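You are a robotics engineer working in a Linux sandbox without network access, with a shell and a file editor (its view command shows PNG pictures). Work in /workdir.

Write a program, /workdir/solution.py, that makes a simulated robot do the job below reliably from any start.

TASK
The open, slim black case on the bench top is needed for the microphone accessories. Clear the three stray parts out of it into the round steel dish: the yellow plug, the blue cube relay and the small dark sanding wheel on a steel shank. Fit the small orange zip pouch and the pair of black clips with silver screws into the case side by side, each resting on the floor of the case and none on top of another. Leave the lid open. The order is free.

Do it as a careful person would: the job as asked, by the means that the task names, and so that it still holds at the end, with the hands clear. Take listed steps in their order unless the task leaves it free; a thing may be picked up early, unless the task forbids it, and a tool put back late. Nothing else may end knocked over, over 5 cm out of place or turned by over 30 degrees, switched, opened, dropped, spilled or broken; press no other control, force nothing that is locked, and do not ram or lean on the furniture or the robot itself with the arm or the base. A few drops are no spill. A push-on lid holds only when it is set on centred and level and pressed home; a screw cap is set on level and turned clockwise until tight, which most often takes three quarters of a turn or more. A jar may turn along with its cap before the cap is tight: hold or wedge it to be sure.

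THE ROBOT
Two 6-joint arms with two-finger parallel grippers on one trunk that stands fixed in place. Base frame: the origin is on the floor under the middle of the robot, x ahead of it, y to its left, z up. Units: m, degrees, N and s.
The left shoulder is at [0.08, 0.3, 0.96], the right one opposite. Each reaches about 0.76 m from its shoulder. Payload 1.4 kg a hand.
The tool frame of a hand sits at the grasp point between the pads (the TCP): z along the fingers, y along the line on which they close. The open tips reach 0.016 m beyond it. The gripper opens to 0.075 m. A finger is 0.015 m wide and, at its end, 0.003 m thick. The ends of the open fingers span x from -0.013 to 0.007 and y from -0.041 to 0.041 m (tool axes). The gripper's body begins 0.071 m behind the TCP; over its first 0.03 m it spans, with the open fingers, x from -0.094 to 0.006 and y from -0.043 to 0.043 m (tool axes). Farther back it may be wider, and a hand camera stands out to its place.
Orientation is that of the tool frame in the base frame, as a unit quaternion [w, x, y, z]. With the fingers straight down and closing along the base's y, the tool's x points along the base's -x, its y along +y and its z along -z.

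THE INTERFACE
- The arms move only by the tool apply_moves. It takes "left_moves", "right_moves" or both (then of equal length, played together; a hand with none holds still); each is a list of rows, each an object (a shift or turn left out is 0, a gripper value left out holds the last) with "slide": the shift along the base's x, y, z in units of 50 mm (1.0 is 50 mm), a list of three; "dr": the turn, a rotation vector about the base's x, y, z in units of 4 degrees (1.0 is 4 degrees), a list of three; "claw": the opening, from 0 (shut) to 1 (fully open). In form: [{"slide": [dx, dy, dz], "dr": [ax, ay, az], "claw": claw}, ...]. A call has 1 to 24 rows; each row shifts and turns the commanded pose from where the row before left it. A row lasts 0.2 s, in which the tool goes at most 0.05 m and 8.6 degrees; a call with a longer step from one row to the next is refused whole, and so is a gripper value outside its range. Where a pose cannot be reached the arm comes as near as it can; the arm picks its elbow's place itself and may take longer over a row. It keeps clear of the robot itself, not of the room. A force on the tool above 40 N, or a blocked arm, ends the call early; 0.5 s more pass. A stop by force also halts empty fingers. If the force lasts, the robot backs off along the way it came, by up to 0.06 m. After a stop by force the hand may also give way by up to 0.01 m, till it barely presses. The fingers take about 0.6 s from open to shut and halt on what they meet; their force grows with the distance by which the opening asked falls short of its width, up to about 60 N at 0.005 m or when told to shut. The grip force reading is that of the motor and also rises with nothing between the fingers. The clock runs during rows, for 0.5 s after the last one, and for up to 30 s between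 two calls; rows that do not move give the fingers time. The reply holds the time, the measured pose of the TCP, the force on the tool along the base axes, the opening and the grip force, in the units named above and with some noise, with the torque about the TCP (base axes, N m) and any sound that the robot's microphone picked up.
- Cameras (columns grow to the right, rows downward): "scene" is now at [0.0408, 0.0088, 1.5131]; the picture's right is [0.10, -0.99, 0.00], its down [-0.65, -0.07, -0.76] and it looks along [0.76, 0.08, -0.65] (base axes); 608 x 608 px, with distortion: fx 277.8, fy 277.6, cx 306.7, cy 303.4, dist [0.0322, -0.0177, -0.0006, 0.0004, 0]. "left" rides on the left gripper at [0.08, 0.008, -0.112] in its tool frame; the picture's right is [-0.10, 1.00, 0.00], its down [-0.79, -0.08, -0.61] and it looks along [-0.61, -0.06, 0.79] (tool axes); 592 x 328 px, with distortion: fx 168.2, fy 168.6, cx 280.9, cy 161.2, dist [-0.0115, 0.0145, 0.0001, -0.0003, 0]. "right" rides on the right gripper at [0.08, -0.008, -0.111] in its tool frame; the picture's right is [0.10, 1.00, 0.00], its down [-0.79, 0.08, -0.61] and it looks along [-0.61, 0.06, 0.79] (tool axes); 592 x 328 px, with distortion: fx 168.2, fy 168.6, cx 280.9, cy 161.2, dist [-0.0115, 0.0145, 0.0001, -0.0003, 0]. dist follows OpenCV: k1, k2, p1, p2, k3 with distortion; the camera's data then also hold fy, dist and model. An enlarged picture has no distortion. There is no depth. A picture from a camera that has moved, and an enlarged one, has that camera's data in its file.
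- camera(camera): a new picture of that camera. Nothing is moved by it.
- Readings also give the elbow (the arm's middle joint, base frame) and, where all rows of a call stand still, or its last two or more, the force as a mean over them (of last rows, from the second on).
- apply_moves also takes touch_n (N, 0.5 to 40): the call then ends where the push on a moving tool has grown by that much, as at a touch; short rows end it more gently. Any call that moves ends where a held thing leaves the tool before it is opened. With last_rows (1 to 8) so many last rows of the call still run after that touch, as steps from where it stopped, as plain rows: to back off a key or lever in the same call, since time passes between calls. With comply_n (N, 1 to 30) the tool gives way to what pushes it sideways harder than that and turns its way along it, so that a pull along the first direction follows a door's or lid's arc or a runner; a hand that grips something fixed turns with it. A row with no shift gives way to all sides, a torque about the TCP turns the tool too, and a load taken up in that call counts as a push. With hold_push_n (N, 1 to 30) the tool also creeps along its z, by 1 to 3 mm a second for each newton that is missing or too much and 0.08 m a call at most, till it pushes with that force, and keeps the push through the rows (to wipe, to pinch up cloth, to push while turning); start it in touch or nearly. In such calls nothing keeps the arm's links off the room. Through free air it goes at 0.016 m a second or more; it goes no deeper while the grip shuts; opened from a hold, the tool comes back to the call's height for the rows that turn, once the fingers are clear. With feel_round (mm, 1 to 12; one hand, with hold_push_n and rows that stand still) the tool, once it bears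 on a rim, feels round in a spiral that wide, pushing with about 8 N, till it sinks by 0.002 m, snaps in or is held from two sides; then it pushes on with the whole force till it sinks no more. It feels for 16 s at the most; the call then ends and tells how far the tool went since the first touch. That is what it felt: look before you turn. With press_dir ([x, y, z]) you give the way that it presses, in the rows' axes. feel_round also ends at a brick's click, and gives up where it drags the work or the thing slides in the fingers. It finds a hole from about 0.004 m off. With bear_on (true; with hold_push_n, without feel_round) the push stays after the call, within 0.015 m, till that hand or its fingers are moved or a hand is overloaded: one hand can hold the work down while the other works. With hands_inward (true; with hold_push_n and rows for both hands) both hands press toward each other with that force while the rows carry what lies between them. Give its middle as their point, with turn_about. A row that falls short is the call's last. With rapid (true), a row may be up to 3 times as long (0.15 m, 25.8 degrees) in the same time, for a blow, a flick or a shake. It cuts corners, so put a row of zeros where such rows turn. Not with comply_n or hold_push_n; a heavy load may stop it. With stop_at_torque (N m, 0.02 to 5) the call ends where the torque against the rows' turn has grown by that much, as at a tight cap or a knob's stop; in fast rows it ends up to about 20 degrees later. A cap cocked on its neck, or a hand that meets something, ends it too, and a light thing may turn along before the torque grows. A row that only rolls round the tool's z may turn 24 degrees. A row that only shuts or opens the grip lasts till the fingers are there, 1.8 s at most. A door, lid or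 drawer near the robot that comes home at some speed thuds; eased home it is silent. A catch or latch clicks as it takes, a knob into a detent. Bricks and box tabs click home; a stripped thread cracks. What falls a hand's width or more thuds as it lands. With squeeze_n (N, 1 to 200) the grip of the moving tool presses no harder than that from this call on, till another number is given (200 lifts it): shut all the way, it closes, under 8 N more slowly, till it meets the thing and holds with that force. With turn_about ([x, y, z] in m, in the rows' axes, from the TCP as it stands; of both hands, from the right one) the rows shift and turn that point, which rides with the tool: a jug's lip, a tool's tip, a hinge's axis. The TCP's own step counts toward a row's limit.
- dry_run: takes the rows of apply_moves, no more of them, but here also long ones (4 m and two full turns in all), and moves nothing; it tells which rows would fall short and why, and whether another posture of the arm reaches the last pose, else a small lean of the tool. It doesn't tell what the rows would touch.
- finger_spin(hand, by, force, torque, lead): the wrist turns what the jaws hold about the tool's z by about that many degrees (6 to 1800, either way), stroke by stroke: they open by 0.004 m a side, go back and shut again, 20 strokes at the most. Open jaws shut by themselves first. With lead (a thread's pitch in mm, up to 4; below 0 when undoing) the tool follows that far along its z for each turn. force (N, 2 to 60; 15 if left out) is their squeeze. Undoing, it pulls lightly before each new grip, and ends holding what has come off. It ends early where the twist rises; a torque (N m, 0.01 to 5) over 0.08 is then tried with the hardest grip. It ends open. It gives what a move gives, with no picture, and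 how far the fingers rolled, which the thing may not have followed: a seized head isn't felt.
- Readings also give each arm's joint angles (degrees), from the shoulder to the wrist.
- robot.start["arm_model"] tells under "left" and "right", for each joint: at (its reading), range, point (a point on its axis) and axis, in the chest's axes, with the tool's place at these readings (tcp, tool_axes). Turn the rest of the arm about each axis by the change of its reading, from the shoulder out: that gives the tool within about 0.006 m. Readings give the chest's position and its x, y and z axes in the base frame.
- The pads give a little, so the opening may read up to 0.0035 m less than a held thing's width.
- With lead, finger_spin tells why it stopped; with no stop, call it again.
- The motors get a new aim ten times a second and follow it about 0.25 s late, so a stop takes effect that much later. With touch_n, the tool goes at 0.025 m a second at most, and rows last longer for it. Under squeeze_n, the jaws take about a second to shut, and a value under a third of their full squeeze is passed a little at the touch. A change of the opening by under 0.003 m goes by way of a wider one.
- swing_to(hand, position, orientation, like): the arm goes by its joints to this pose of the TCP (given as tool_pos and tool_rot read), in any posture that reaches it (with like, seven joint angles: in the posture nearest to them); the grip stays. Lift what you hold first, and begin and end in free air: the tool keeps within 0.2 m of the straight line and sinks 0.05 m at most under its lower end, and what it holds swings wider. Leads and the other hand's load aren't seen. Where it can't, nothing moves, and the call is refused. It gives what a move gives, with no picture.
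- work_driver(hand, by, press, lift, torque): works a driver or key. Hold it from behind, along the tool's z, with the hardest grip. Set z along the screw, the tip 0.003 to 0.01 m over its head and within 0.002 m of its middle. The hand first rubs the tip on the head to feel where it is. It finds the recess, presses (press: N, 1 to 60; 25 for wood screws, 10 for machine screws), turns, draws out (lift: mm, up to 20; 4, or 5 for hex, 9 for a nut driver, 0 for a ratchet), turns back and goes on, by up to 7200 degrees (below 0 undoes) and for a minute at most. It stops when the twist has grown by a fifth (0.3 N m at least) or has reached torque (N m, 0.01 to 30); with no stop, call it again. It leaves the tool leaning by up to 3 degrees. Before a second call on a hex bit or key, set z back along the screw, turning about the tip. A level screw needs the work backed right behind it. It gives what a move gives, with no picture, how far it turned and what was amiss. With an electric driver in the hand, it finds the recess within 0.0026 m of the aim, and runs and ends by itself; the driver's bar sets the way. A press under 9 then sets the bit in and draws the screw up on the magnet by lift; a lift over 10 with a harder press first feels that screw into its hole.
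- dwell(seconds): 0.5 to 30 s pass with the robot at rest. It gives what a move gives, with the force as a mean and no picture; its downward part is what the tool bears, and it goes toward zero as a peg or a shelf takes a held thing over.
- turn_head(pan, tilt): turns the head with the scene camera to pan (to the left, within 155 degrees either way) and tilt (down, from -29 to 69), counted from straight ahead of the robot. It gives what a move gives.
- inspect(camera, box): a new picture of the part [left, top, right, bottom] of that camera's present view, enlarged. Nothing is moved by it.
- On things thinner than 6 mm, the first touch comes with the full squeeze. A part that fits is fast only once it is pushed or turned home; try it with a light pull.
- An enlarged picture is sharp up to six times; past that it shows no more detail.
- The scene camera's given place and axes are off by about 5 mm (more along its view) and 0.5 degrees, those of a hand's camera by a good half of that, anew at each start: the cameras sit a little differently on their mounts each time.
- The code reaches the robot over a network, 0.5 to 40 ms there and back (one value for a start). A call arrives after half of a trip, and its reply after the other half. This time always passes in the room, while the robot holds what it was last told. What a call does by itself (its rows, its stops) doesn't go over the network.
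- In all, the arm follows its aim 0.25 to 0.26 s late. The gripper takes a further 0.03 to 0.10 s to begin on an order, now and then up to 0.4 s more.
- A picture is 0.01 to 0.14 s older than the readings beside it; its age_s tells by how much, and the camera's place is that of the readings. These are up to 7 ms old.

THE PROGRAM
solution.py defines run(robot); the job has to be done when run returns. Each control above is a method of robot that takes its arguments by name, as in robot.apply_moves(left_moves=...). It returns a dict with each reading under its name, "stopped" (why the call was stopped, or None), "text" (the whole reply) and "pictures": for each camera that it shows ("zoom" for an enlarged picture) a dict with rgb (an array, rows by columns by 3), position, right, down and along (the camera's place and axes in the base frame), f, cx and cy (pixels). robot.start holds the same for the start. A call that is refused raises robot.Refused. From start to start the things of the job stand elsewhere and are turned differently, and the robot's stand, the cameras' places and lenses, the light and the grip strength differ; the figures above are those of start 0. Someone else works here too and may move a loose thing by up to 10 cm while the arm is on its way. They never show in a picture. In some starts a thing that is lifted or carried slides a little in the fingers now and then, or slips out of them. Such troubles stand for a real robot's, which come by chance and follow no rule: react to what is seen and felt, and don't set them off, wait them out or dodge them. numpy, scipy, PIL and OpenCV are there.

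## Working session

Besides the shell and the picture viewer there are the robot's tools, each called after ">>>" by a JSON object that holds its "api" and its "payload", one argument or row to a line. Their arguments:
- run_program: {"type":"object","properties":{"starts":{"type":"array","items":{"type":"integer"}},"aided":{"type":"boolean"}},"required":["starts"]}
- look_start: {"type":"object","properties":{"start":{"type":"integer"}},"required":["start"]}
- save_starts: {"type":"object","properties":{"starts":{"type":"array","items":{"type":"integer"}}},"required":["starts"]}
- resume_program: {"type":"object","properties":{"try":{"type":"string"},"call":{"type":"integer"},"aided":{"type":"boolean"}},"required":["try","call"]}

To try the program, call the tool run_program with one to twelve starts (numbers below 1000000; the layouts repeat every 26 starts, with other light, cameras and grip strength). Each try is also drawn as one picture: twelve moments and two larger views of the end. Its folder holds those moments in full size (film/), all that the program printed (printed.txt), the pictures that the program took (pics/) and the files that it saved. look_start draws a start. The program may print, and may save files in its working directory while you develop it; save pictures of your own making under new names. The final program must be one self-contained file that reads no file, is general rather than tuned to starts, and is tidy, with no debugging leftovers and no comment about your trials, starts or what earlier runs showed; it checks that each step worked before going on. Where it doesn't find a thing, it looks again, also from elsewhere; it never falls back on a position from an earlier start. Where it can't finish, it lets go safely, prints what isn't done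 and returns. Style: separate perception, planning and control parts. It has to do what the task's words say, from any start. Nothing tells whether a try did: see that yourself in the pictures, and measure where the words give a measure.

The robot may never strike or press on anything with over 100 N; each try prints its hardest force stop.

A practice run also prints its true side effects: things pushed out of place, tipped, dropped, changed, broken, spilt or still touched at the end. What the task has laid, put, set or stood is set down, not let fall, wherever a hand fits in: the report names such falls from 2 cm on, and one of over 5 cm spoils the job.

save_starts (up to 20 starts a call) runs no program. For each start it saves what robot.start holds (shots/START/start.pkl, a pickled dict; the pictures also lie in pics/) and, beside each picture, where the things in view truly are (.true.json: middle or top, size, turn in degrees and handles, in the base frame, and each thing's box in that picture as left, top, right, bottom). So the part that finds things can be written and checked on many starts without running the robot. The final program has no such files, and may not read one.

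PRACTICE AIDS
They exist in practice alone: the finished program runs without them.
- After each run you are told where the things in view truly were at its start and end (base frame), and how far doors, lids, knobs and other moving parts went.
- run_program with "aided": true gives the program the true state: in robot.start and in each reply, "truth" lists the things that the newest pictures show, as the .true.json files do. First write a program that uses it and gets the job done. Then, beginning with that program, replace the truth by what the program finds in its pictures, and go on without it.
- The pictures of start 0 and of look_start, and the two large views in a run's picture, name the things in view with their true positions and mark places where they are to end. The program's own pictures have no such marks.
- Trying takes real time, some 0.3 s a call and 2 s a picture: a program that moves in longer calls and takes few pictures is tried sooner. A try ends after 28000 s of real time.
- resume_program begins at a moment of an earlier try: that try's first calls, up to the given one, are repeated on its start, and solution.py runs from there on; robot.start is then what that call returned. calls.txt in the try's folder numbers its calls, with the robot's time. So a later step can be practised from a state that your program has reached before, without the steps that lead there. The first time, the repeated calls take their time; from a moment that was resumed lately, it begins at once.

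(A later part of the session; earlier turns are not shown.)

View /workdir/v/a.png

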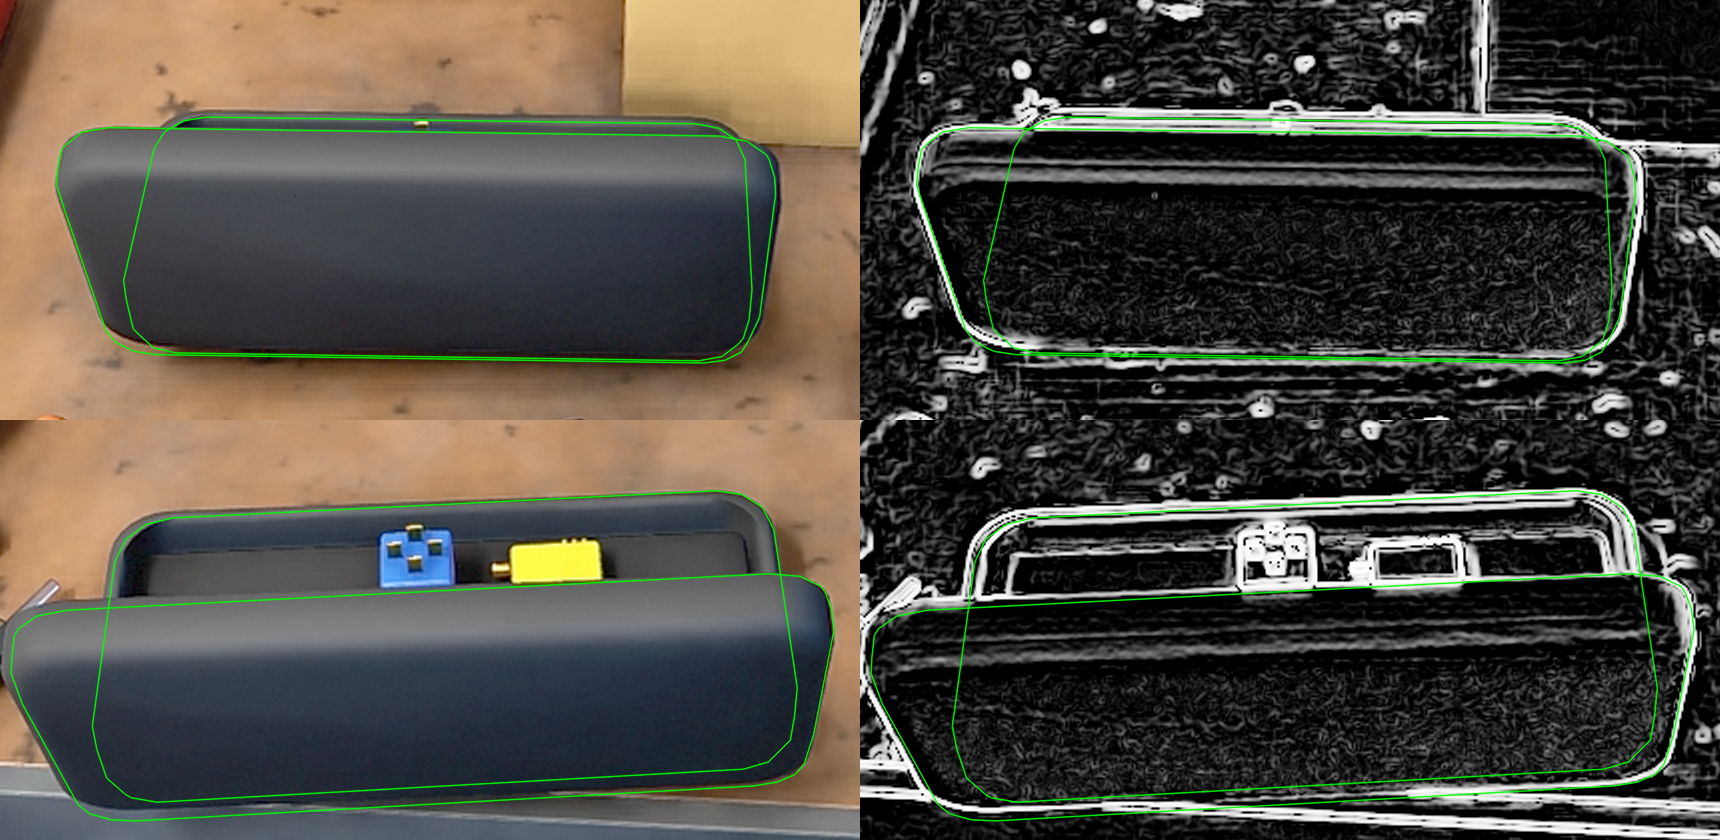

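```bash
cd /workdir && python3 build.py && wc -l src/*.py && cat src/10_base.py src/20_shapes.py src/25_arm.py
```

```text
2017 lines
  104 src/10_base.py
  172 src/20_shapes.py
   99 src/25_arm.py
  186 src/30_view.py
  137 src/40_find.py
  165 src/45_scene.py
  158 src/50_locate.py
  146 src/60_room.py
  285 src/70_plan.py
  174 src/75_steps.py
  165 src/80_control.py
  192 src/90_job.py
 1983 total
"""Clears three stray parts from a case into a dish and fits a pouch and two clips into it.

The parts of this file: geometry, the shapes of the things, perception, planning, control
and the job. All poses are 4 x 4 matrices in the bench frame, which is the base frame
raised to the bench top. Lengths are in metres.
"""
import itertools
import re
from contextlib import suppress
from dataclasses import dataclass, field, replace
from functools import cache, cached_property, partial

import cv2
import numpy as np
from scipy.linalg import block_diag
from scipy.optimize import least_squares
from scipy.spatial import ConvexHull
from scipy.spatial.transform import Rotation

# ======================================================================================
# Geometry
# ======================================================================================

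BENCH_ORIGIN = np.array([0.0, 0.0, 0.84])  # nominal; the calibration measures the rest
UP = np.array([0.0, 0.0, 1.0])
FINGERS_DOWN = np.diag([-1.0, 1.0, -1.0])


def turn(axis, degrees):
    """Rotation matrices about the axis "x", "y" or "z"."""
    angle = np.radians(degrees)
    k = "xyz".index(axis)
    i, j = (k + 1) % 3, (k + 2) % 3
    out = np.zeros(np.shape(angle) + (3, 3))
    out[..., k, k] = 1.0
    out[..., i, i] = out[..., j, j] = np.cos(angle)
    out[..., j, i], out[..., i, j] = np.sin(angle), -np.sin(angle)
    return out


def make_pose(position=(0.0, 0.0, 0.0), rotation=np.eye(3)):
    batch = np.broadcast_shapes(np.shape(position)[:-1], np.shape(rotation)[:-2])
    out = np.zeros(batch + (4, 4))
    out[..., :3, :3], out[..., :3, 3], out[..., 3, 3] = rotation, position, 1.0
    return out


def inverse(pose):
    back = np.swapaxes(pose[..., :3, :3], -1, -2)
    return make_pose(-(back @ pose[..., :3, 3:])[..., 0], back)


def carry(pose, points):
    """Points (M, 3) given in each of the poses, in the outer frame."""
    return points @ np.swapaxes(pose[..., :3, :3], -1, -2) + pose[..., None, :3, 3]


def local(pose, points):
    """Points of the outer frame, in the frame of one pose."""
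    return (points - pose[:3, 3]) @ pose[:3, :3]


def shifted(pose, shift):
    return make_pose(pose[..., :3, 3] + shift, pose[..., :3, :3])


def nudged(pose, step):
    """The pose shifted by step[:3] and turned about its own origin by step[3:]."""
    step = np.asarray(step, float)
    spin = Rotation.from_rotvec(step[..., 3:]).as_matrix()
    return make_pose(pose[..., :3, 3] + step[..., :3], spin @ pose[..., :3, :3])


def step_between(start, end):
    spin = Rotation.from_matrix(end[:3, :3] @ start[:3, :3].T).as_rotvec()
    return np.concatenate([end[:3, 3] - start[:3, 3], spin])


def line_between(start, end, spacing=0.01):
    """Poses along the straight way from one pose to another, both included."""
    step = step_between(start, end)
    count = int(max(length(step[:3]), 0.15 * length(step[3:])) / spacing) + 2
    return nudged(start, np.linspace(0.0, 1.0, count)[:, None] * step)


def heading(pose):
    return np.degrees(np.arctan2(pose[..., 1, 0], pose[..., 0, 0]))


def length(vectors):
    return np.sqrt(np.einsum("...i,...i->...", vectors, vectors))


def combinations(*axes):
    return np.stack(np.meshgrid(*axes, indexing="ij"), axis=-1).reshape(-1, len(axes)).astype(float)


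def box_distance(points, centre, half):
    """Signed distance of points from a box that lies along the axes."""
    x, y, z = (np.abs(points[..., k] - centre[k]) - half[k] for k in range(3))
    outside = np.sqrt(np.maximum(x, 0) ** 2 + np.maximum(y, 0) ** 2 + np.maximum(z, 0) ** 2)
    return outside + np.minimum(np.maximum(np.maximum(x, y), z), 0)


# ======================================================================================
# The shapes of the things
# ======================================================================================

class Solid:
    """A convex piece of one material."""

    def __init__(self, material, corners):
        hull = ConvexHull(corners)
        self.material = material
        self.corners = np.asarray(corners, float)[hull.vertices]
        self.faces = np.unique(hull.equations.round(6), axis=0)

    def hit(self, eye, rays):
        """How far along each ray the solid begins; infinite where the ray misses it."""
        slope = rays @ self.faces[:, :3].T + 1e-12
        reach = -(self.faces[:, :3] @ eye + self.faces[:, 3]) / slope
        enter = np.where(slope < 0, reach, 0.0).max(axis=1)
        leave = np.where(slope > 0, reach, np.inf).min(axis=1)
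        return np.where(enter < leave, enter, np.inf)


def block(size, centre=(0, 0, 0), corner=0.0, top=None, bottom=None):
    """Corners of a box with rounded upright edges and rounded top and bottom edges."""
    half, points = np.array(size) / 2, []
    for side, radius in ((1, top), (-1, bottom)):
        radius = corner if radius is None else radius
        for sx, sy, around, over in combinations((-1, 1), (-1, 1), np.radians([0, 30, 60, 90]),
                                                 np.radians([0, 45, 90])):
            out = corner - radius * (1 - np.cos(over))
            points.append([sx * (half[0] - corner + out * np.cos(around)),
                           sy * (half[1] - corner + out * np.sin(around)),
                           side * (half[2] - radius * (1 - np.sin(over)))])
    return np.unique(np.round(points, 6), axis=0) + centre


def rod(axis, ends, radii, centre=(0, 0, 0), sides=16):
    """Corners of a round or many-sided rod along the axis 0, 1 or 2."""
    around = (np.arange(sides) + 0.5) * 2 * np.pi / sides
    rings = [np.stack([np.full(sides, end), r * np.cos(around), r * np.sin(around)], axis=1)
             for end, r in zip(ends, np.broadcast_to(radii, 2))]
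    return np.roll(np.vstack(rings), axis, axis=1) + centre


@dataclass(frozen=True)
class Hold:
    """A way to take a thing: at this point, across this axis, where it is this wide."""
    point: tuple
    across: tuple
    width: float
    play: float = 0.0     # so far to either side it may be taken as well
    cost: float = 0.0
    leeway: float = 1.0   # how readily it comes square in fingers that close askew
    floor: float = 0.0    # the fingertips stay this far above its support


@dataclass(eq=False)
class Kind:
    name: str
    solids: list                                 # what the cameras are to find
    goal: str = ""                               # the support on which it has to end
    holds: list = field(default_factory=list)
    extras: list = field(default_factory=list)   # small pieces that only take up room
    upsets: list = field(default_factory=list)   # how it may lie other than upright
    symmetry: int = 360                          # it looks alike after this turn
    rounding: float = 0.002                      # the radius of its edges
    lid: np.ndarray = None                       # the pose of its lid, if it has one
    lid_angle: int = 0

    @cached_property
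    def corners(self):
        return np.vstack([solid.corners for solid in self.solids] + self.extras)

    @cached_property
    def radius(self):
        return length(self.corners[:, :2]).max()

    @cached_property
    def boxes(self):
        """Centre, half size and edge radius of a box around each piece."""
        pieces = [solid.corners for solid in self.solids] + self.extras
        halves = [np.ptp(piece, axis=0) / 2 for piece in pieces]
        return [(piece.min(axis=0) + half, half, min(self.rounding, half.min()))
                for piece, half in zip(pieces, halves)]

    @cached_property
    def skin(self):
        """Points around the top and the bottom of each piece, to tell what it would run into."""
        points = []
        for centre, half, edge in self.boxes:
            grid = combinations(*[np.linspace(-1, 1, int(h / 0.005) + 2) for h in half[:2]], (-1, 1))
            points.append(centre + (half - 0.2 * edge) * grid[np.abs(grid[:, :2]).max(axis=1) == 1])
        return np.vstack(points)

    def depth(self, rotation):
        """How far the lowest point lies under the origin at these rotations."""
        return -(rotation[..., 2, :] @ self.corners.T).min(axis=-1)


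X, Y, Z = (1, 0, 0), (0, 1, 0), (0, 0, 1)
PLUG = Kind(
    "yellow plug", [Solid("yellow", block((0.036, 0.026, 0.014), corner=0.002))], "dish",
    [Hold((0, 0, 0.004), Y, 0.026, 0.005), Hold((0.004, 0, 0.003), X, 0.044, cost=1.0),
     Hold((0, 0, 0), Z, 0.014)],
    extras=[block((0.008, 0.018, 0.006), (0.022, 0, 0))], upsets=[turn("x", 90), turn("y", -90)])
RELAY = Kind(
    "blue relay", [Solid("blue", block((0.028, 0.028, 0.026), corner=0.002))], "dish",
    [Hold((0, 0, 0), X, 0.028), Hold((0, 0, 0), Y, 0.028)],
    extras=[block((0.02, 0.018, 0.009), (0, 0, 0.0175))], symmetry=90)
WHEEL = Kind(
    "sanding wheel", [Solid("grit", rod(0, (-0.007, 0.037), 0.0107, sides=12)),
                      Solid("steel", rod(0, (-0.037, -0.007), 0.003, sides=8))], "dish",
    [Hold((0.013, 0, 0), Y, 0.022, 0.008, leeway=2.0)], rounding=0.009)
POUCH = Kind(
    "orange pouch", [Solid("orange", block((0.1, 0.04, 0.022), corner=0.009))], "case",
    [Hold((0, 0, 0), Y, 0.04, 0.012), Hold((0, 0, 0), Z, 0.022, 0.012)],
    upsets=[turn("x", 90)], symmetry=180, rounding=0.008)
CLIP = Kind(
    "black clip", [Solid("black", block((0.06, 0.026, 0.013), (0, 0, -0.0065), 0.005)),
                   Solid("black", block((0.022, 0.023, 0.016), (-0.017, 0, 0.005), 0.004)),
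                   Solid("steel", rod(2, (0.0, 0.0095), 0.009, (0.015, 0, 0)))], "case",
    [Hold((-0.002, 0, -0.002), Y, 0.026, 0.01), Hold((-0.017, 0, 0), Z, 0.026)],
    upsets=[turn("x", 90), turn("x", -90), turn("x", 180)])

CASE_SIZE = np.array([0.27, 0.125, 0.03])
LID_SIZE = np.array([0.27, 0.125, 0.028])
CASE_CORNER = 0.022
CASE_WALL = 0.009
CASE_FLOOR = 0.014


@cache
def open_case(angle):
    """The case with its lid open by so many degrees. It is held by a wall or by the lid."""
    lid = (make_pose((0, CASE_SIZE[1] / 2, CASE_SIZE[2]), turn("x", -angle))
           @ make_pose((0, -CASE_SIZE[1] / 2, 0.015)))
    x, y = (CASE_SIZE[:2] - CASE_WALL) / 2
    holds = [Hold(point, across, CASE_WALL, play, leeway=0.6, floor=CASE_FLOOR)
             for point, across, play in (((x, 0, 0.026), X, 0.02), ((-x, 0, 0.026), X, 0.02),
                                         ((0, -y, 0.026), Y, 0.04))]
    holds += [Hold(tuple(point), tuple(lid[:3, 2]), LID_SIZE[2], cost=3.0, leeway=0.5)
              for point in carry(lid, combinations(np.linspace(-0.08, 0.08, 5), [-0.052], [0]))]
    base = block(CASE_SIZE, (0, 0, CASE_SIZE[2] / 2), CASE_CORNER, 0.004, 0.007)
    cover = carry(lid, block(LID_SIZE, corner=CASE_CORNER, top=0.016, bottom=0.004))
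    return Kind("case", [Solid("black", base), Solid("black", cover)], holds=holds, lid=lid,
                lid_angle=angle)


CASE = open_case(100)

DISH_RIM, DISH_FOOT, DISH_HEIGHT, DISH_FLOOR = 0.075, 0.062, 0.042, 0.017
DISH = Kind("dish", [
    Solid("sheet", rod(2, (DISH_HEIGHT - 0.001, DISH_HEIGHT), DISH_RIM, sides=40))], symmetry=1)

VESSELS = ("case", "dish")
WANTED = {CASE: 1, DISH: 1, PLUG: 1, RELAY: 1, WHEEL: 1, POUCH: 1, CLIP: 2}
LEVEL = {"bench": 0.0, "case": CASE_FLOOR, "dish": DISH_FLOOR}


@dataclass(eq=False)
class Thing:
    kind: Kind
    pose: np.ndarray
    support: str = "bench"
    score: float = 0.0  # how well it fits a picture; 0 while it is only expected here
    moves: int = 0      # how often it has been laid down

    @property
    def position(self):
        return self.pose[:3, 3]


# ======================================================================================
# The shape of an arm
# ======================================================================================

FEET = {"left": np.array([0.06, 0.3, 0.12]), "right": np.array([0.06, -0.3, 0.12])}
LINKS = (0.02, 0.264, 0.2523, 0.074)
WRIST_TO_TCP = np.array([0.044, 0.0, 0.1664])
JOINT_LOW = np.array([-80.0, 2.0, 26.0, -65.0, -80.0, -109.0])
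JOINT_HIGH = np.array([80.0, 150.0, 140.0, 93.0, 80.0, 109.0])
LINK_RADIUS = 0.05
FULL_OPENING = 0.075
TIP = 0.016
FINGER_BACK = 0.007
FINGER = np.array([  # along the tool's z: the slanted edge's x and the thickness
    (0.016, -0.007, 0.003), (0.008, -0.013, 0.004), (0.0, -0.019, 0.0055),
    (-0.01, -0.028, 0.008), (-0.02, -0.038, 0.011), (-0.03, -0.048, 0.0145),
    (-0.045, -0.067, 0.02), (-0.06, -0.094, 0.025)])
FINGER_OUTLINE = np.array([  # a fingertip as the hand's camera sees it
    (7, 11, -20), (7, 7.2, -10), (7, 5.5, 0), (7, 2.6, 16), (7, 0, 16), (-4.2, 0, 16),
    (-17.8, 0, 0)]) / 1000


def arm_chain(side, joints):
    """The tool's pose, and a point on each joint's axis with that axis, at these angles."""
    swing, raise_, elbow, nod, wave, roll = np.moveaxis(joints, -1, 0)
    plane = turn("z", swing)
    points = [np.broadcast_to(FEET[side], plane.shape[:-1])]
    for size, slope in zip(LINKS, (0 * swing, raise_, raise_ - elbow, raise_ - elbow - nod)):
        link = plane @ turn("y", -slope)
        points.append(points[-1] + size * link[..., 0])
    tool = link @ turn("z", -wave) @ turn("y", 90) @ turn("z", roll)
    axes = [plane[..., 2], -plane[..., 1], plane[..., 1], plane[..., 1], -link[..., 2],
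            tool[..., 2]]
    return (make_pose(points[-1] + tool @ WRIST_TO_TCP, tool),
            np.stack(points + points[-1:], axis=-2), np.stack(axes, axis=-2))


def arm_joints(side, poses):
    """The joint angles for these tool poses; out of reach, the elbow comes out straight."""
    foot, upper, fore, neck = LINKS
    x, y, z = np.moveaxis(poses[..., :3, 3] - poses[..., :3, :3] @ WRIST_TO_TCP - FEET[side], -1, 0)
    swing = np.arctan2(y, x)
    tool = turn("z", -np.degrees(swing)) @ poses[..., :3, :3]
    slope = np.arctan2(tool[..., 0, 2], -tool[..., 2, 2]) - np.pi / 2
    out, up = np.hypot(x, y) - foot - neck * np.cos(slope), z - neck * np.sin(slope)
    elbow = np.arccos(np.clip((out**2 + up**2 - upper**2 - fore**2) / (2 * upper * fore), -1, 1))
    raise_ = np.arctan2(up, out) + np.arctan2(fore * np.sin(elbow), upper + fore * np.cos(elbow))
    wave = np.arcsin(np.clip(-tool[..., 1, 2], -1, 1))
    roll = np.arctan2(tool[..., 1, 0], tool[..., 1, 1])
    return np.degrees(np.stack([swing, raise_, elbow, raise_ - elbow - slope, wave, roll], axis=-1))


@cache
def finger_points(opening):
    """Points on the outer faces of both fingers and on the edges of their pads."""
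    points = []
    for z in (0.016, 0.009, 0.002, -0.006, -0.014, -0.022, -0.031, -0.04, -0.05, -0.06):
        slant, thickness = (np.interp(-z, -FINGER[:, 0], FINGER[:, k]) for k in (1, 2))
        across = np.linspace(slant, FINGER_BACK, int((FINGER_BACK - slant) / 0.022) + 2)
        points += [(x, thickness, z) for x in across]
        points += [(x, 0.0, z) for x in (slant, FINGER_BACK) if z > 0.01 or -0.035 < z < -0.02]
    points = np.array(points) + [0, opening / 2, 0]
    return np.vstack([points, points * [1, -1, 1]])


@cache
def hand_balls(opening):
    """Centres, in the tool's frame, and radii of balls that hold the hand and room around it."""
    fingers = finger_points(opening)
    parts = [(fingers, np.clip(-0.15 * fingers[:, 2] - 0.002, 0.0, 1.0)),
             (combinations(np.linspace(-0.09, 0.002, 5), (-0.04, 0, 0.04), (-0.075, -0.097)), 0.014),
             (combinations([-0.044], [0], (-0.11, -0.14, -0.17)), 0.04),
             (combinations((0.01, 0.035, 0.06), [0], [-0.122]), 0.02),
             (combinations([0.088], [0], [-0.122]), 0.034)]
    return (np.vstack([centres for centres, _ in parts]),
            np.concatenate([np.broadcast_to(radii, len(centres)) for centres, radii in parts]))


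def hand_pieces(opening):
    """Convex pieces, in the tool's frame, that make up the fingers and the gripper's body."""
    fingers = finger_points(opening)
    return [fingers[(side * fingers[:, 1] > 0) & (np.abs(fingers[:, 2] - z) < 0.021)]
            for side in (-1, 1) for z in (-0.003, -0.041)
            ] + [block((0.104, 0.15, 0.13), (-0.044, 0, -0.124))]


def link_balls(side, joints):
    """Centres of balls that hold the forearm and the motors of the wrist."""
    _, points, axes = arm_chain(side, joints)
    elbow, neck, wrist, motor = (*np.moveaxis(points[..., 2:5, :], -2, 0), -axes[..., 4, :])
    return np.stack([neck + part * (elbow - neck) for part in (0.0, 0.25, 0.5, 0.75)]
                    + [wrist + 0.07 * motor, (neck + wrist) / 2 + 0.04 * motor], axis=-2)


def read_pose(reply, side):
    rotation = Rotation.from_quat(np.roll(reply[side + "_tool_rot"], -1)).as_matrix()
    return make_pose(np.array(reply[side + "_tool_pos"]) - BENCH_ORIGIN, rotation)
```

```bash
cd /workdir && cat src/30_view.py src/40_find.py
```

```text
# ======================================================================================
# Perception: pictures
# ======================================================================================

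def disk(radius):
    return cv2.getStructuringElement(cv2.MORPH_ELLIPSE, (2 * radius + 1, 2 * radius + 1))


def grown(mask, radius):
    """The mask widened by so many pixels, or narrowed if the radius is below zero."""
    change = cv2.dilate if radius >= 0 else cv2.erode
    return change(mask.astype(np.uint8), disk(abs(radius))) > 0


def blurred(image, sigma):
    return cv2.GaussianBlur(image.astype(np.float32), (0, 0), sigma)


def masked_blur(image, mask, sigma):
    return blurred(image * mask, sigma) / (blurred(mask, sigma) + 1e-4)


def pick(image, pixels):
    """The image's values at these pixels (..., 2); 0 outside it."""
    count, row = pixels.size // 2, 1024
    table = np.zeros((count // row + 1, row, 2), np.float32)
    table.reshape(-1, 2)[:count] = pixels.reshape(-1, 2)
    values = cv2.remap(np.asarray(image, np.float32), table, None, cv2.INTER_LINEAR)
    return values.reshape(table.size // 2, -1)[:count].reshape(pixels.shape[:-1] + image.shape[2:])


def ramp(value, no, yes):
    """0 at `no`, 1 at `yes`, even in between."""
    return np.clip((value - no) / (yes - no), 0.0, 1.0)


class View:
    """A picture with its camera's lens and pose."""

    def __init__(self, picture):
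        axes = np.array([picture["right"], picture["down"], picture["along"]]).T
        self.rgb = np.asarray(picture["rgb"])
        self.pose = make_pose(np.array(picture["position"]) - BENCH_ORIGIN,
                              Rotation.from_matrix(axes).as_matrix())
        self.focal = np.array([picture["f"], picture.get("fy", picture["f"])])
        self.centre = np.array([picture["cx"], picture["cy"]])
        self.distortion = np.array(picture.get("dist", np.zeros(5)), float)
        self.hidden = None  # the pixels that the robot covers or that lie off the bench
        self.softened = {}

    def join(self, other):
        """Widens this enlarged picture to the right by an overlapping one."""
        scale = self.focal[0] / other.focal[0]
        corner = self.centre - scale * other.centre
        height, width = self.size
        size = (int(corner[0] + scale * other.size[1]) - 1, height)
        whole = cv2.warpAffine(other.rgb, np.column_stack([scale * np.eye(2), corner]), size,
                               flags=cv2.INTER_CUBIC, borderMode=cv2.BORDER_REPLICATE)
        seam = min(int((corner[0] + width) / 2), width)
        whole[:, :seam] = self.rgb[:, :seam]
        self.rgb = whole

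    @property
    def size(self):
        return self.rgb.shape[:2]

    @property
    def eye(self):
        return self.pose[:3, 3]

    def project(self, points, pose=None):
        seen = local(self.pose if pose is None else pose, points)
        depth = np.maximum(seen[..., 2], 0.005)
        x, y = seen[..., 0] / depth, seen[..., 1] / depth
        if self.distortion.any():
            k1, k2, p1, p2 = self.distortion[:4]
            x, y = np.clip(x, -20, 20), np.clip(y, -20, 20)
            r = np.minimum(x * x + y * y, 5.0)
            gain = 1 + r * (k1 + r * k2) + 2 * (p1 * y + p2 * x)
            x, y = x * gain + p2 * r, y * gain + p1 * r
        (fx, fy), (cx, cy) = self.focal, self.centre
        return np.stack([x * fx + cx, y * fy + cy], axis=-1)

    def lens_rays(self, pixels):
        """The rays of these pixels in the camera's frame, with a depth of one."""
        matrix = np.array([[self.focal[0], 0, self.centre[0]],
                           [0, self.focal[1], self.centre[1]], [0, 0, 1]])
        flat = cv2.undistortPoints(np.array(pixels, float).reshape(-1, 1, 2), matrix,
                                   self.distortion).reshape(np.shape(pixels))
        return np.concatenate([flat, np.ones_like(flat[..., :1])], axis=-1)

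    @cached_property
    def all_rays(self):
        height, width = self.size
        return self.lens_rays(np.dstack(np.meshgrid(np.arange(width), np.arange(height))))

    def on_level(self, lens_rays, level=0.0, pose=None):
        """Where these rays meet the level plane at that height."""
        pose = self.pose if pose is None else pose
        rays = lens_rays @ pose[:3, :3].T
        return pose[:3, 3] + rays * (level - pose[2, 3]) / np.minimum(rays[..., 2:], -1e-3)

    def cover(self, *corner_sets):
        """The pixels that these convex pieces cover."""
        mask = np.zeros(self.size, np.uint8)
        for corners in corner_sets:
            ahead = corners[local(self.pose, corners)[:, 2] > 0.01]
            if len(ahead) > 2:
                outline = cv2.convexHull(self.project(ahead).round().astype(np.int32))
                cv2.fillConvexPoly(mask, outline, 1)
        return mask > 0

    def cover_of(self, *things):
        return self.cover(*[carry(t.pose, t.kind.corners) for t in things if t.kind.goal],
                          *[carry(t.pose, solid.corners) for t in things if not t.kind.goal
                            for solid in t.kind.solids])

    def sample(self, image, points):
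        return pick(image, self.project(points))

    @cached_property
    def colour(self):
        """Logarithms of red over green, of green over blue and of the brightness."""
        red, green, blue = np.moveaxis(np.log(blurred(self.rgb, 0.8) + 10.0), -1, 0)
        return red - green, green - blue, (red + green) / 2

    @cached_property
    def edges(self):
        """Sharp edges as vectors of twice their angle, of a length that saturates at one."""
        image = np.sqrt(self.rgb + np.float32(4.0))
        (dx, dy), (wide_x, wide_y) = (
            [cv2.Sobel(blurred(image, sigma), cv2.CV_32F, *order, scale=0.125)
             for order in ((1, 0), (0, 1))] for sigma in (0.8, 3.0))
        a, b = (dx * dx - dy * dy).mean(axis=2), (2 * dx * dy).mean(axis=2)
        power = np.hypot(a, b) + 1e-9
        softness = np.clip((dx * wide_x + dy * wide_y).mean(axis=2) / power, 0.0, 1.0)
        strength = power * (1 - softness) ** 2
        return np.dstack([a, b]) * (strength**0.7 / (strength**0.7 + 0.04) / power)[..., None]

    def soft_edges(self, sigma):
        """The edges, widened by about so many pixels."""
        sigma = 1.4 ** round(np.log(max(sigma, 0.7)) / np.log(1.4))
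        if sigma not in self.softened:
            self.softened[sigma] = blurred(self.edges, sigma)
        return self.softened[sigma]

    def edge_fit(self, pixels, facing, sigma):
        """How well edges run through these pixels (rows, N, 2) in the N given directions."""
        seen = pick(self.soft_edges(sigma), pixels)
        return seen[..., 0] * facing[:, 0] + seen[..., 1] * facing[:, 1]

    @cached_property
    def bench_colour(self):
        red, yellow, light = self.colour
        brown = (red > 0.2) & (red < 0.7) & (yellow > 0.1) & (yellow < red + 0.2) & (light > 3.7)
        if brown.sum() < 500:
            return np.array([0.35, 0.38, np.percentile(light, 90)])
        return np.array([np.median(channel[brown]) for channel in self.colour])

    @cached_property
    def materials(self):
        """For each material, how much each pixel looks like it (0 to 1)."""
        red, yellow, light = self.colour
        redder, yellower, lighter = (a - b for a, b in zip(self.colour, self.bench_colour))
        grey = ramp(red, 0.26, 0.14) * ramp(red, -0.6, -0.4)
        plain = grey * ramp(yellow, 0.4, 0.25)
        return {
            "bench": (ramp(np.abs(redder), 0.22, 0.12) * ramp(np.abs(yellower), 0.32, 0.2)
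                      * ramp(yellower - redder, 0.24, 0.16) * ramp(lighter, -2.0, -1.6)),
            "case": plain * ramp(lighter, -0.4, -0.9),
            "dish": np.ones_like(light),
            "yellow": ramp(yellow - red, 0.6, 0.9),
            "blue": ramp(red + yellow, -0.7, -1.1) * ramp(lighter - yellow, -0.7, -0.3),
            "orange": (ramp(redder + yellower, 0.12, 0.32) * ramp(red, 0.22, 0.34)
                       * ramp(yellow, 0.3, 0.45) * ramp(lighter, -0.9, -0.5)),
            "black": plain * ramp(lighter, -0.1, -0.55),
            "grit": plain * ramp(lighter, 0.3, -0.05) * ramp(lighter, -1.9, -1.3),
            "steel": plain * ramp(lighter, -1.1, -0.5),
            "sheet": 0.6 + 0.4 * grey * ramp(lighter, -1.3, -0.9)}

    @cached_property
    def bare_bench(self):
        """Where the picture shows the bench top, its dark specks included."""
        return grown(grown(grown(self.materials["bench"] > 0.5, -1), 6), -8)


# ======================================================================================
# Perception: finding things by their outlines and colours
# ======================================================================================

def trace(view, line, count):
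    """Points evenly along a line in the picture, and the line's direction as an edge vector."""
    steps = np.diff(view.project(line), axis=0)
    run = np.concatenate([[0.0], np.cumsum(length(steps) + 1e-9)])
    at = np.interp((np.arange(count) + 0.5) * run[-1] / count, run, np.arange(len(run)))
    index, part = at.astype(int), at[:, None] % 1
    angle = 2 * np.arctan2(steps[index, 0], -steps[index, 1])
    return (line[index] * (1 - part) + line[index + 1] * part,
            np.column_stack([np.cos(angle), np.sin(angle)]))


def climb(score, start, steps, rounds=6):
    """Goes uphill on a grid of these steps; `score` rates many points at once."""
    moves = combinations(*[(0, -step, step) if step else (0,) for step in steps])
    for _ in range(rounds):
        scores = score(start + moves)
        start = start + moves[scores.argmax()]
        if scores.argmax() == 0:
            break
    return start, scores.max()


class Stencil:
    """Points on the outline, on the body and around a thing as one view would show it."""

    def __init__(self, view, kind, pose, count):
        eye, rim, facing, halo, self.bodies = local(pose, view.eye), [], [], [], []

        def first_hit(points, solids):
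            return np.min([np.full(len(points), np.inf)]
                          + [solid.hit(eye, points - eye) for solid in solids], axis=0)

        for solid in kind.solids:
            others = [other for other in kind.solids if other is not solid]
            corners = carry(pose, solid.corners)
            ring = cv2.convexHull(view.project(corners).astype(np.float32), returnPoints=False)[:, 0]
            points, directions = trace(view, corners[[*ring, ring[0]]], count // len(kind.solids))
            points = local(pose, points)
            shown = first_hit(points, others) > 0.9995
            rim.append(points[shown])
            facing.append(directions[shown])
            outward = np.cross(np.roll(points, -1, 0) - np.roll(points, 1, 0), points - eye)
            around = (points + 0.0035 * outward / length(outward)[:, None])[::2]
            halo.append(around[np.isinf(first_hit(around, others))])
            inward = np.resize([0.2, 0.6, 0.35], len(around))[:, None]
            rays = points[::2] * (1 - inward) + points.mean(axis=0) * inward - eye
            body = eye + rays * np.minimum(solid.hit(eye, rays), 1.0)[:, None]
            self.bodies.append((solid.material, body[first_hit(body, others) > 0.9995]))
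        self.rim, self.facing, self.halo = np.vstack(rim), np.vstack(facing), np.vstack(halo)
        angles = np.arange(4) * np.pi / 2
        self.sectors = (1 + self.facing @ [np.cos(angles), np.sin(angles)]) ** 3


class Finder:
    """Fits things that lie on one support to the part of a view that is not hidden."""

    LEAST_IN_SIGHT = 0.7  # a thing of which less shows loses score

    def __init__(self, view, support, hidden):
        self.view, self.support, self.open = view, support, (~hidden).astype(np.float32)

    def in_sight(self, thing):
        rim = Stencil(self.view, thing.kind, thing.pose, 60).rim
        return self.view.sample(self.open, carry(thing.pose[None], rim)).mean()

    def score(self, stencil, poses, blur):
        """From 0 to 1: how well outline, colours and surroundings fit at each pose."""
        def share(material, points):
            pixels = view.project(carry(poses, points))
            shown = pick(self.open, pixels)
            unlike = ((1 - pick(view.materials[material], pixels)) * shown).sum(axis=1)
            return 1 - (unlike + 0.4) / (shown.sum(axis=1) + 1.0)

        view = self.view
        sigma = blur * view.focal[0] / length(poses[0, :3, 3] - view.eye)
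        rim = view.project(carry(poses, stencil.rim))
        shown = pick(self.open, rim)
        edges = view.edge_fit(rim, stencil.facing, sigma) * shown
        by_direction = edges @ stencil.sectors / (shown @ stencil.sectors + 1e-3)
        outline = (edges.mean(axis=1) + by_direction.min(axis=1) * shown.mean(axis=1)) / 2
        outline /= np.maximum(shown.mean(axis=1), self.LEAST_IN_SIGHT)
        colour = np.prod([share(*body) for body in stencil.bodies if len(body[1])], axis=0)
        surroundings = 0.4 + 0.6 * share(self.support, stencil.halo)
        return (outline + 0.1 * shown.mean(axis=1)) * colour * surroundings

    def refine(self, thing, spread=0.002):
        """The thing shifted and turned on its support to where it fits best."""
        kind, pose = thing.kind, thing.pose
        while spread > 0.0002:
            stencil = Stencil(self.view, kind, pose, 120 if kind.goal else 240)
            blur = max(0.7 * spread, 0.006 * kind.radius)

            def moved(steps):
                return nudged(pose, np.insert(steps, [2, 2, 2], 0.0, axis=-1))

            spin = spread / kind.radius if kind.symmetry > 1 else 0.0
            step, score = climb(lambda steps: self.score(stencil, moved(steps), blur),
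                                np.zeros(3), (spread, spread, spin))
            pose, spread = moved(step), spread / 2
        return replace(thing, pose=pose, score=score * (1.0 if pose[2, 2] > 0.9 else 0.7))

    def fit_lid(self, case):
        """The case with its lid at the angle that fits best; fully open is the likeliest."""
        fits = [self.refine(replace(case, kind=open_case(angle)), 0.005)
                for angle in (100, 98, 96, 93, 90, 86, 82, 77, 72, 66, 60)]
        return max(fits, key=lambda fit: fit.score * (1.06 if fit.kind is CASE else 1.0))

    def find(self, kind, spots, spacing):
        """The best fit of this kind of thing, lying in any way near any of the spots."""
        view, fits = self.view, [Thing(kind, make_pose(), self.support)]
        likely = np.max([view.materials[solid.material] for solid in kind.solids], axis=0)
        likely = grown(blurred(likely * self.open, 3.0) > 0.55, 3)
        spots = spots[view.sample(likely, spots + UP * 0.013) > 0.5]
        patches = np.unique((spots / 0.2).round(), axis=0, return_inverse=True)[1].ravel()
        count = int(np.radians(kind.symmetry) * kind.radius / (2 * spacing)) + 1
        for rest in [np.eye(3)] + kind.upsets:
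            trials = []
            for patch, step in itertools.product(np.unique(patches), range(count)):
                rotation = turn("z", step * kind.symmetry / count) @ rest
                places = spots[patches == patch] + UP * max(kind.depth(rotation), 0.0)
                stencil = Stencil(view, kind, make_pose(places.mean(axis=0), rotation), 48)
                poses = make_pose(places, rotation)
                scores = self.score(stencil, poses, 0.5 * spacing)
                trials.append(Thing(kind, poses[scores.argmax()], self.support, scores.max()))
            trials.sort(key=lambda trial: -trial.score)
            fits += [self.refine(trial, 0.6 * spacing) for trial in trials[:5]]
        return max(fits, key=lambda fit: fit.score)


def lattice(xs, ys, spacing, level=0.0):
    return combinations(np.arange(*xs, spacing), np.arange(*ys, spacing), [level])
```

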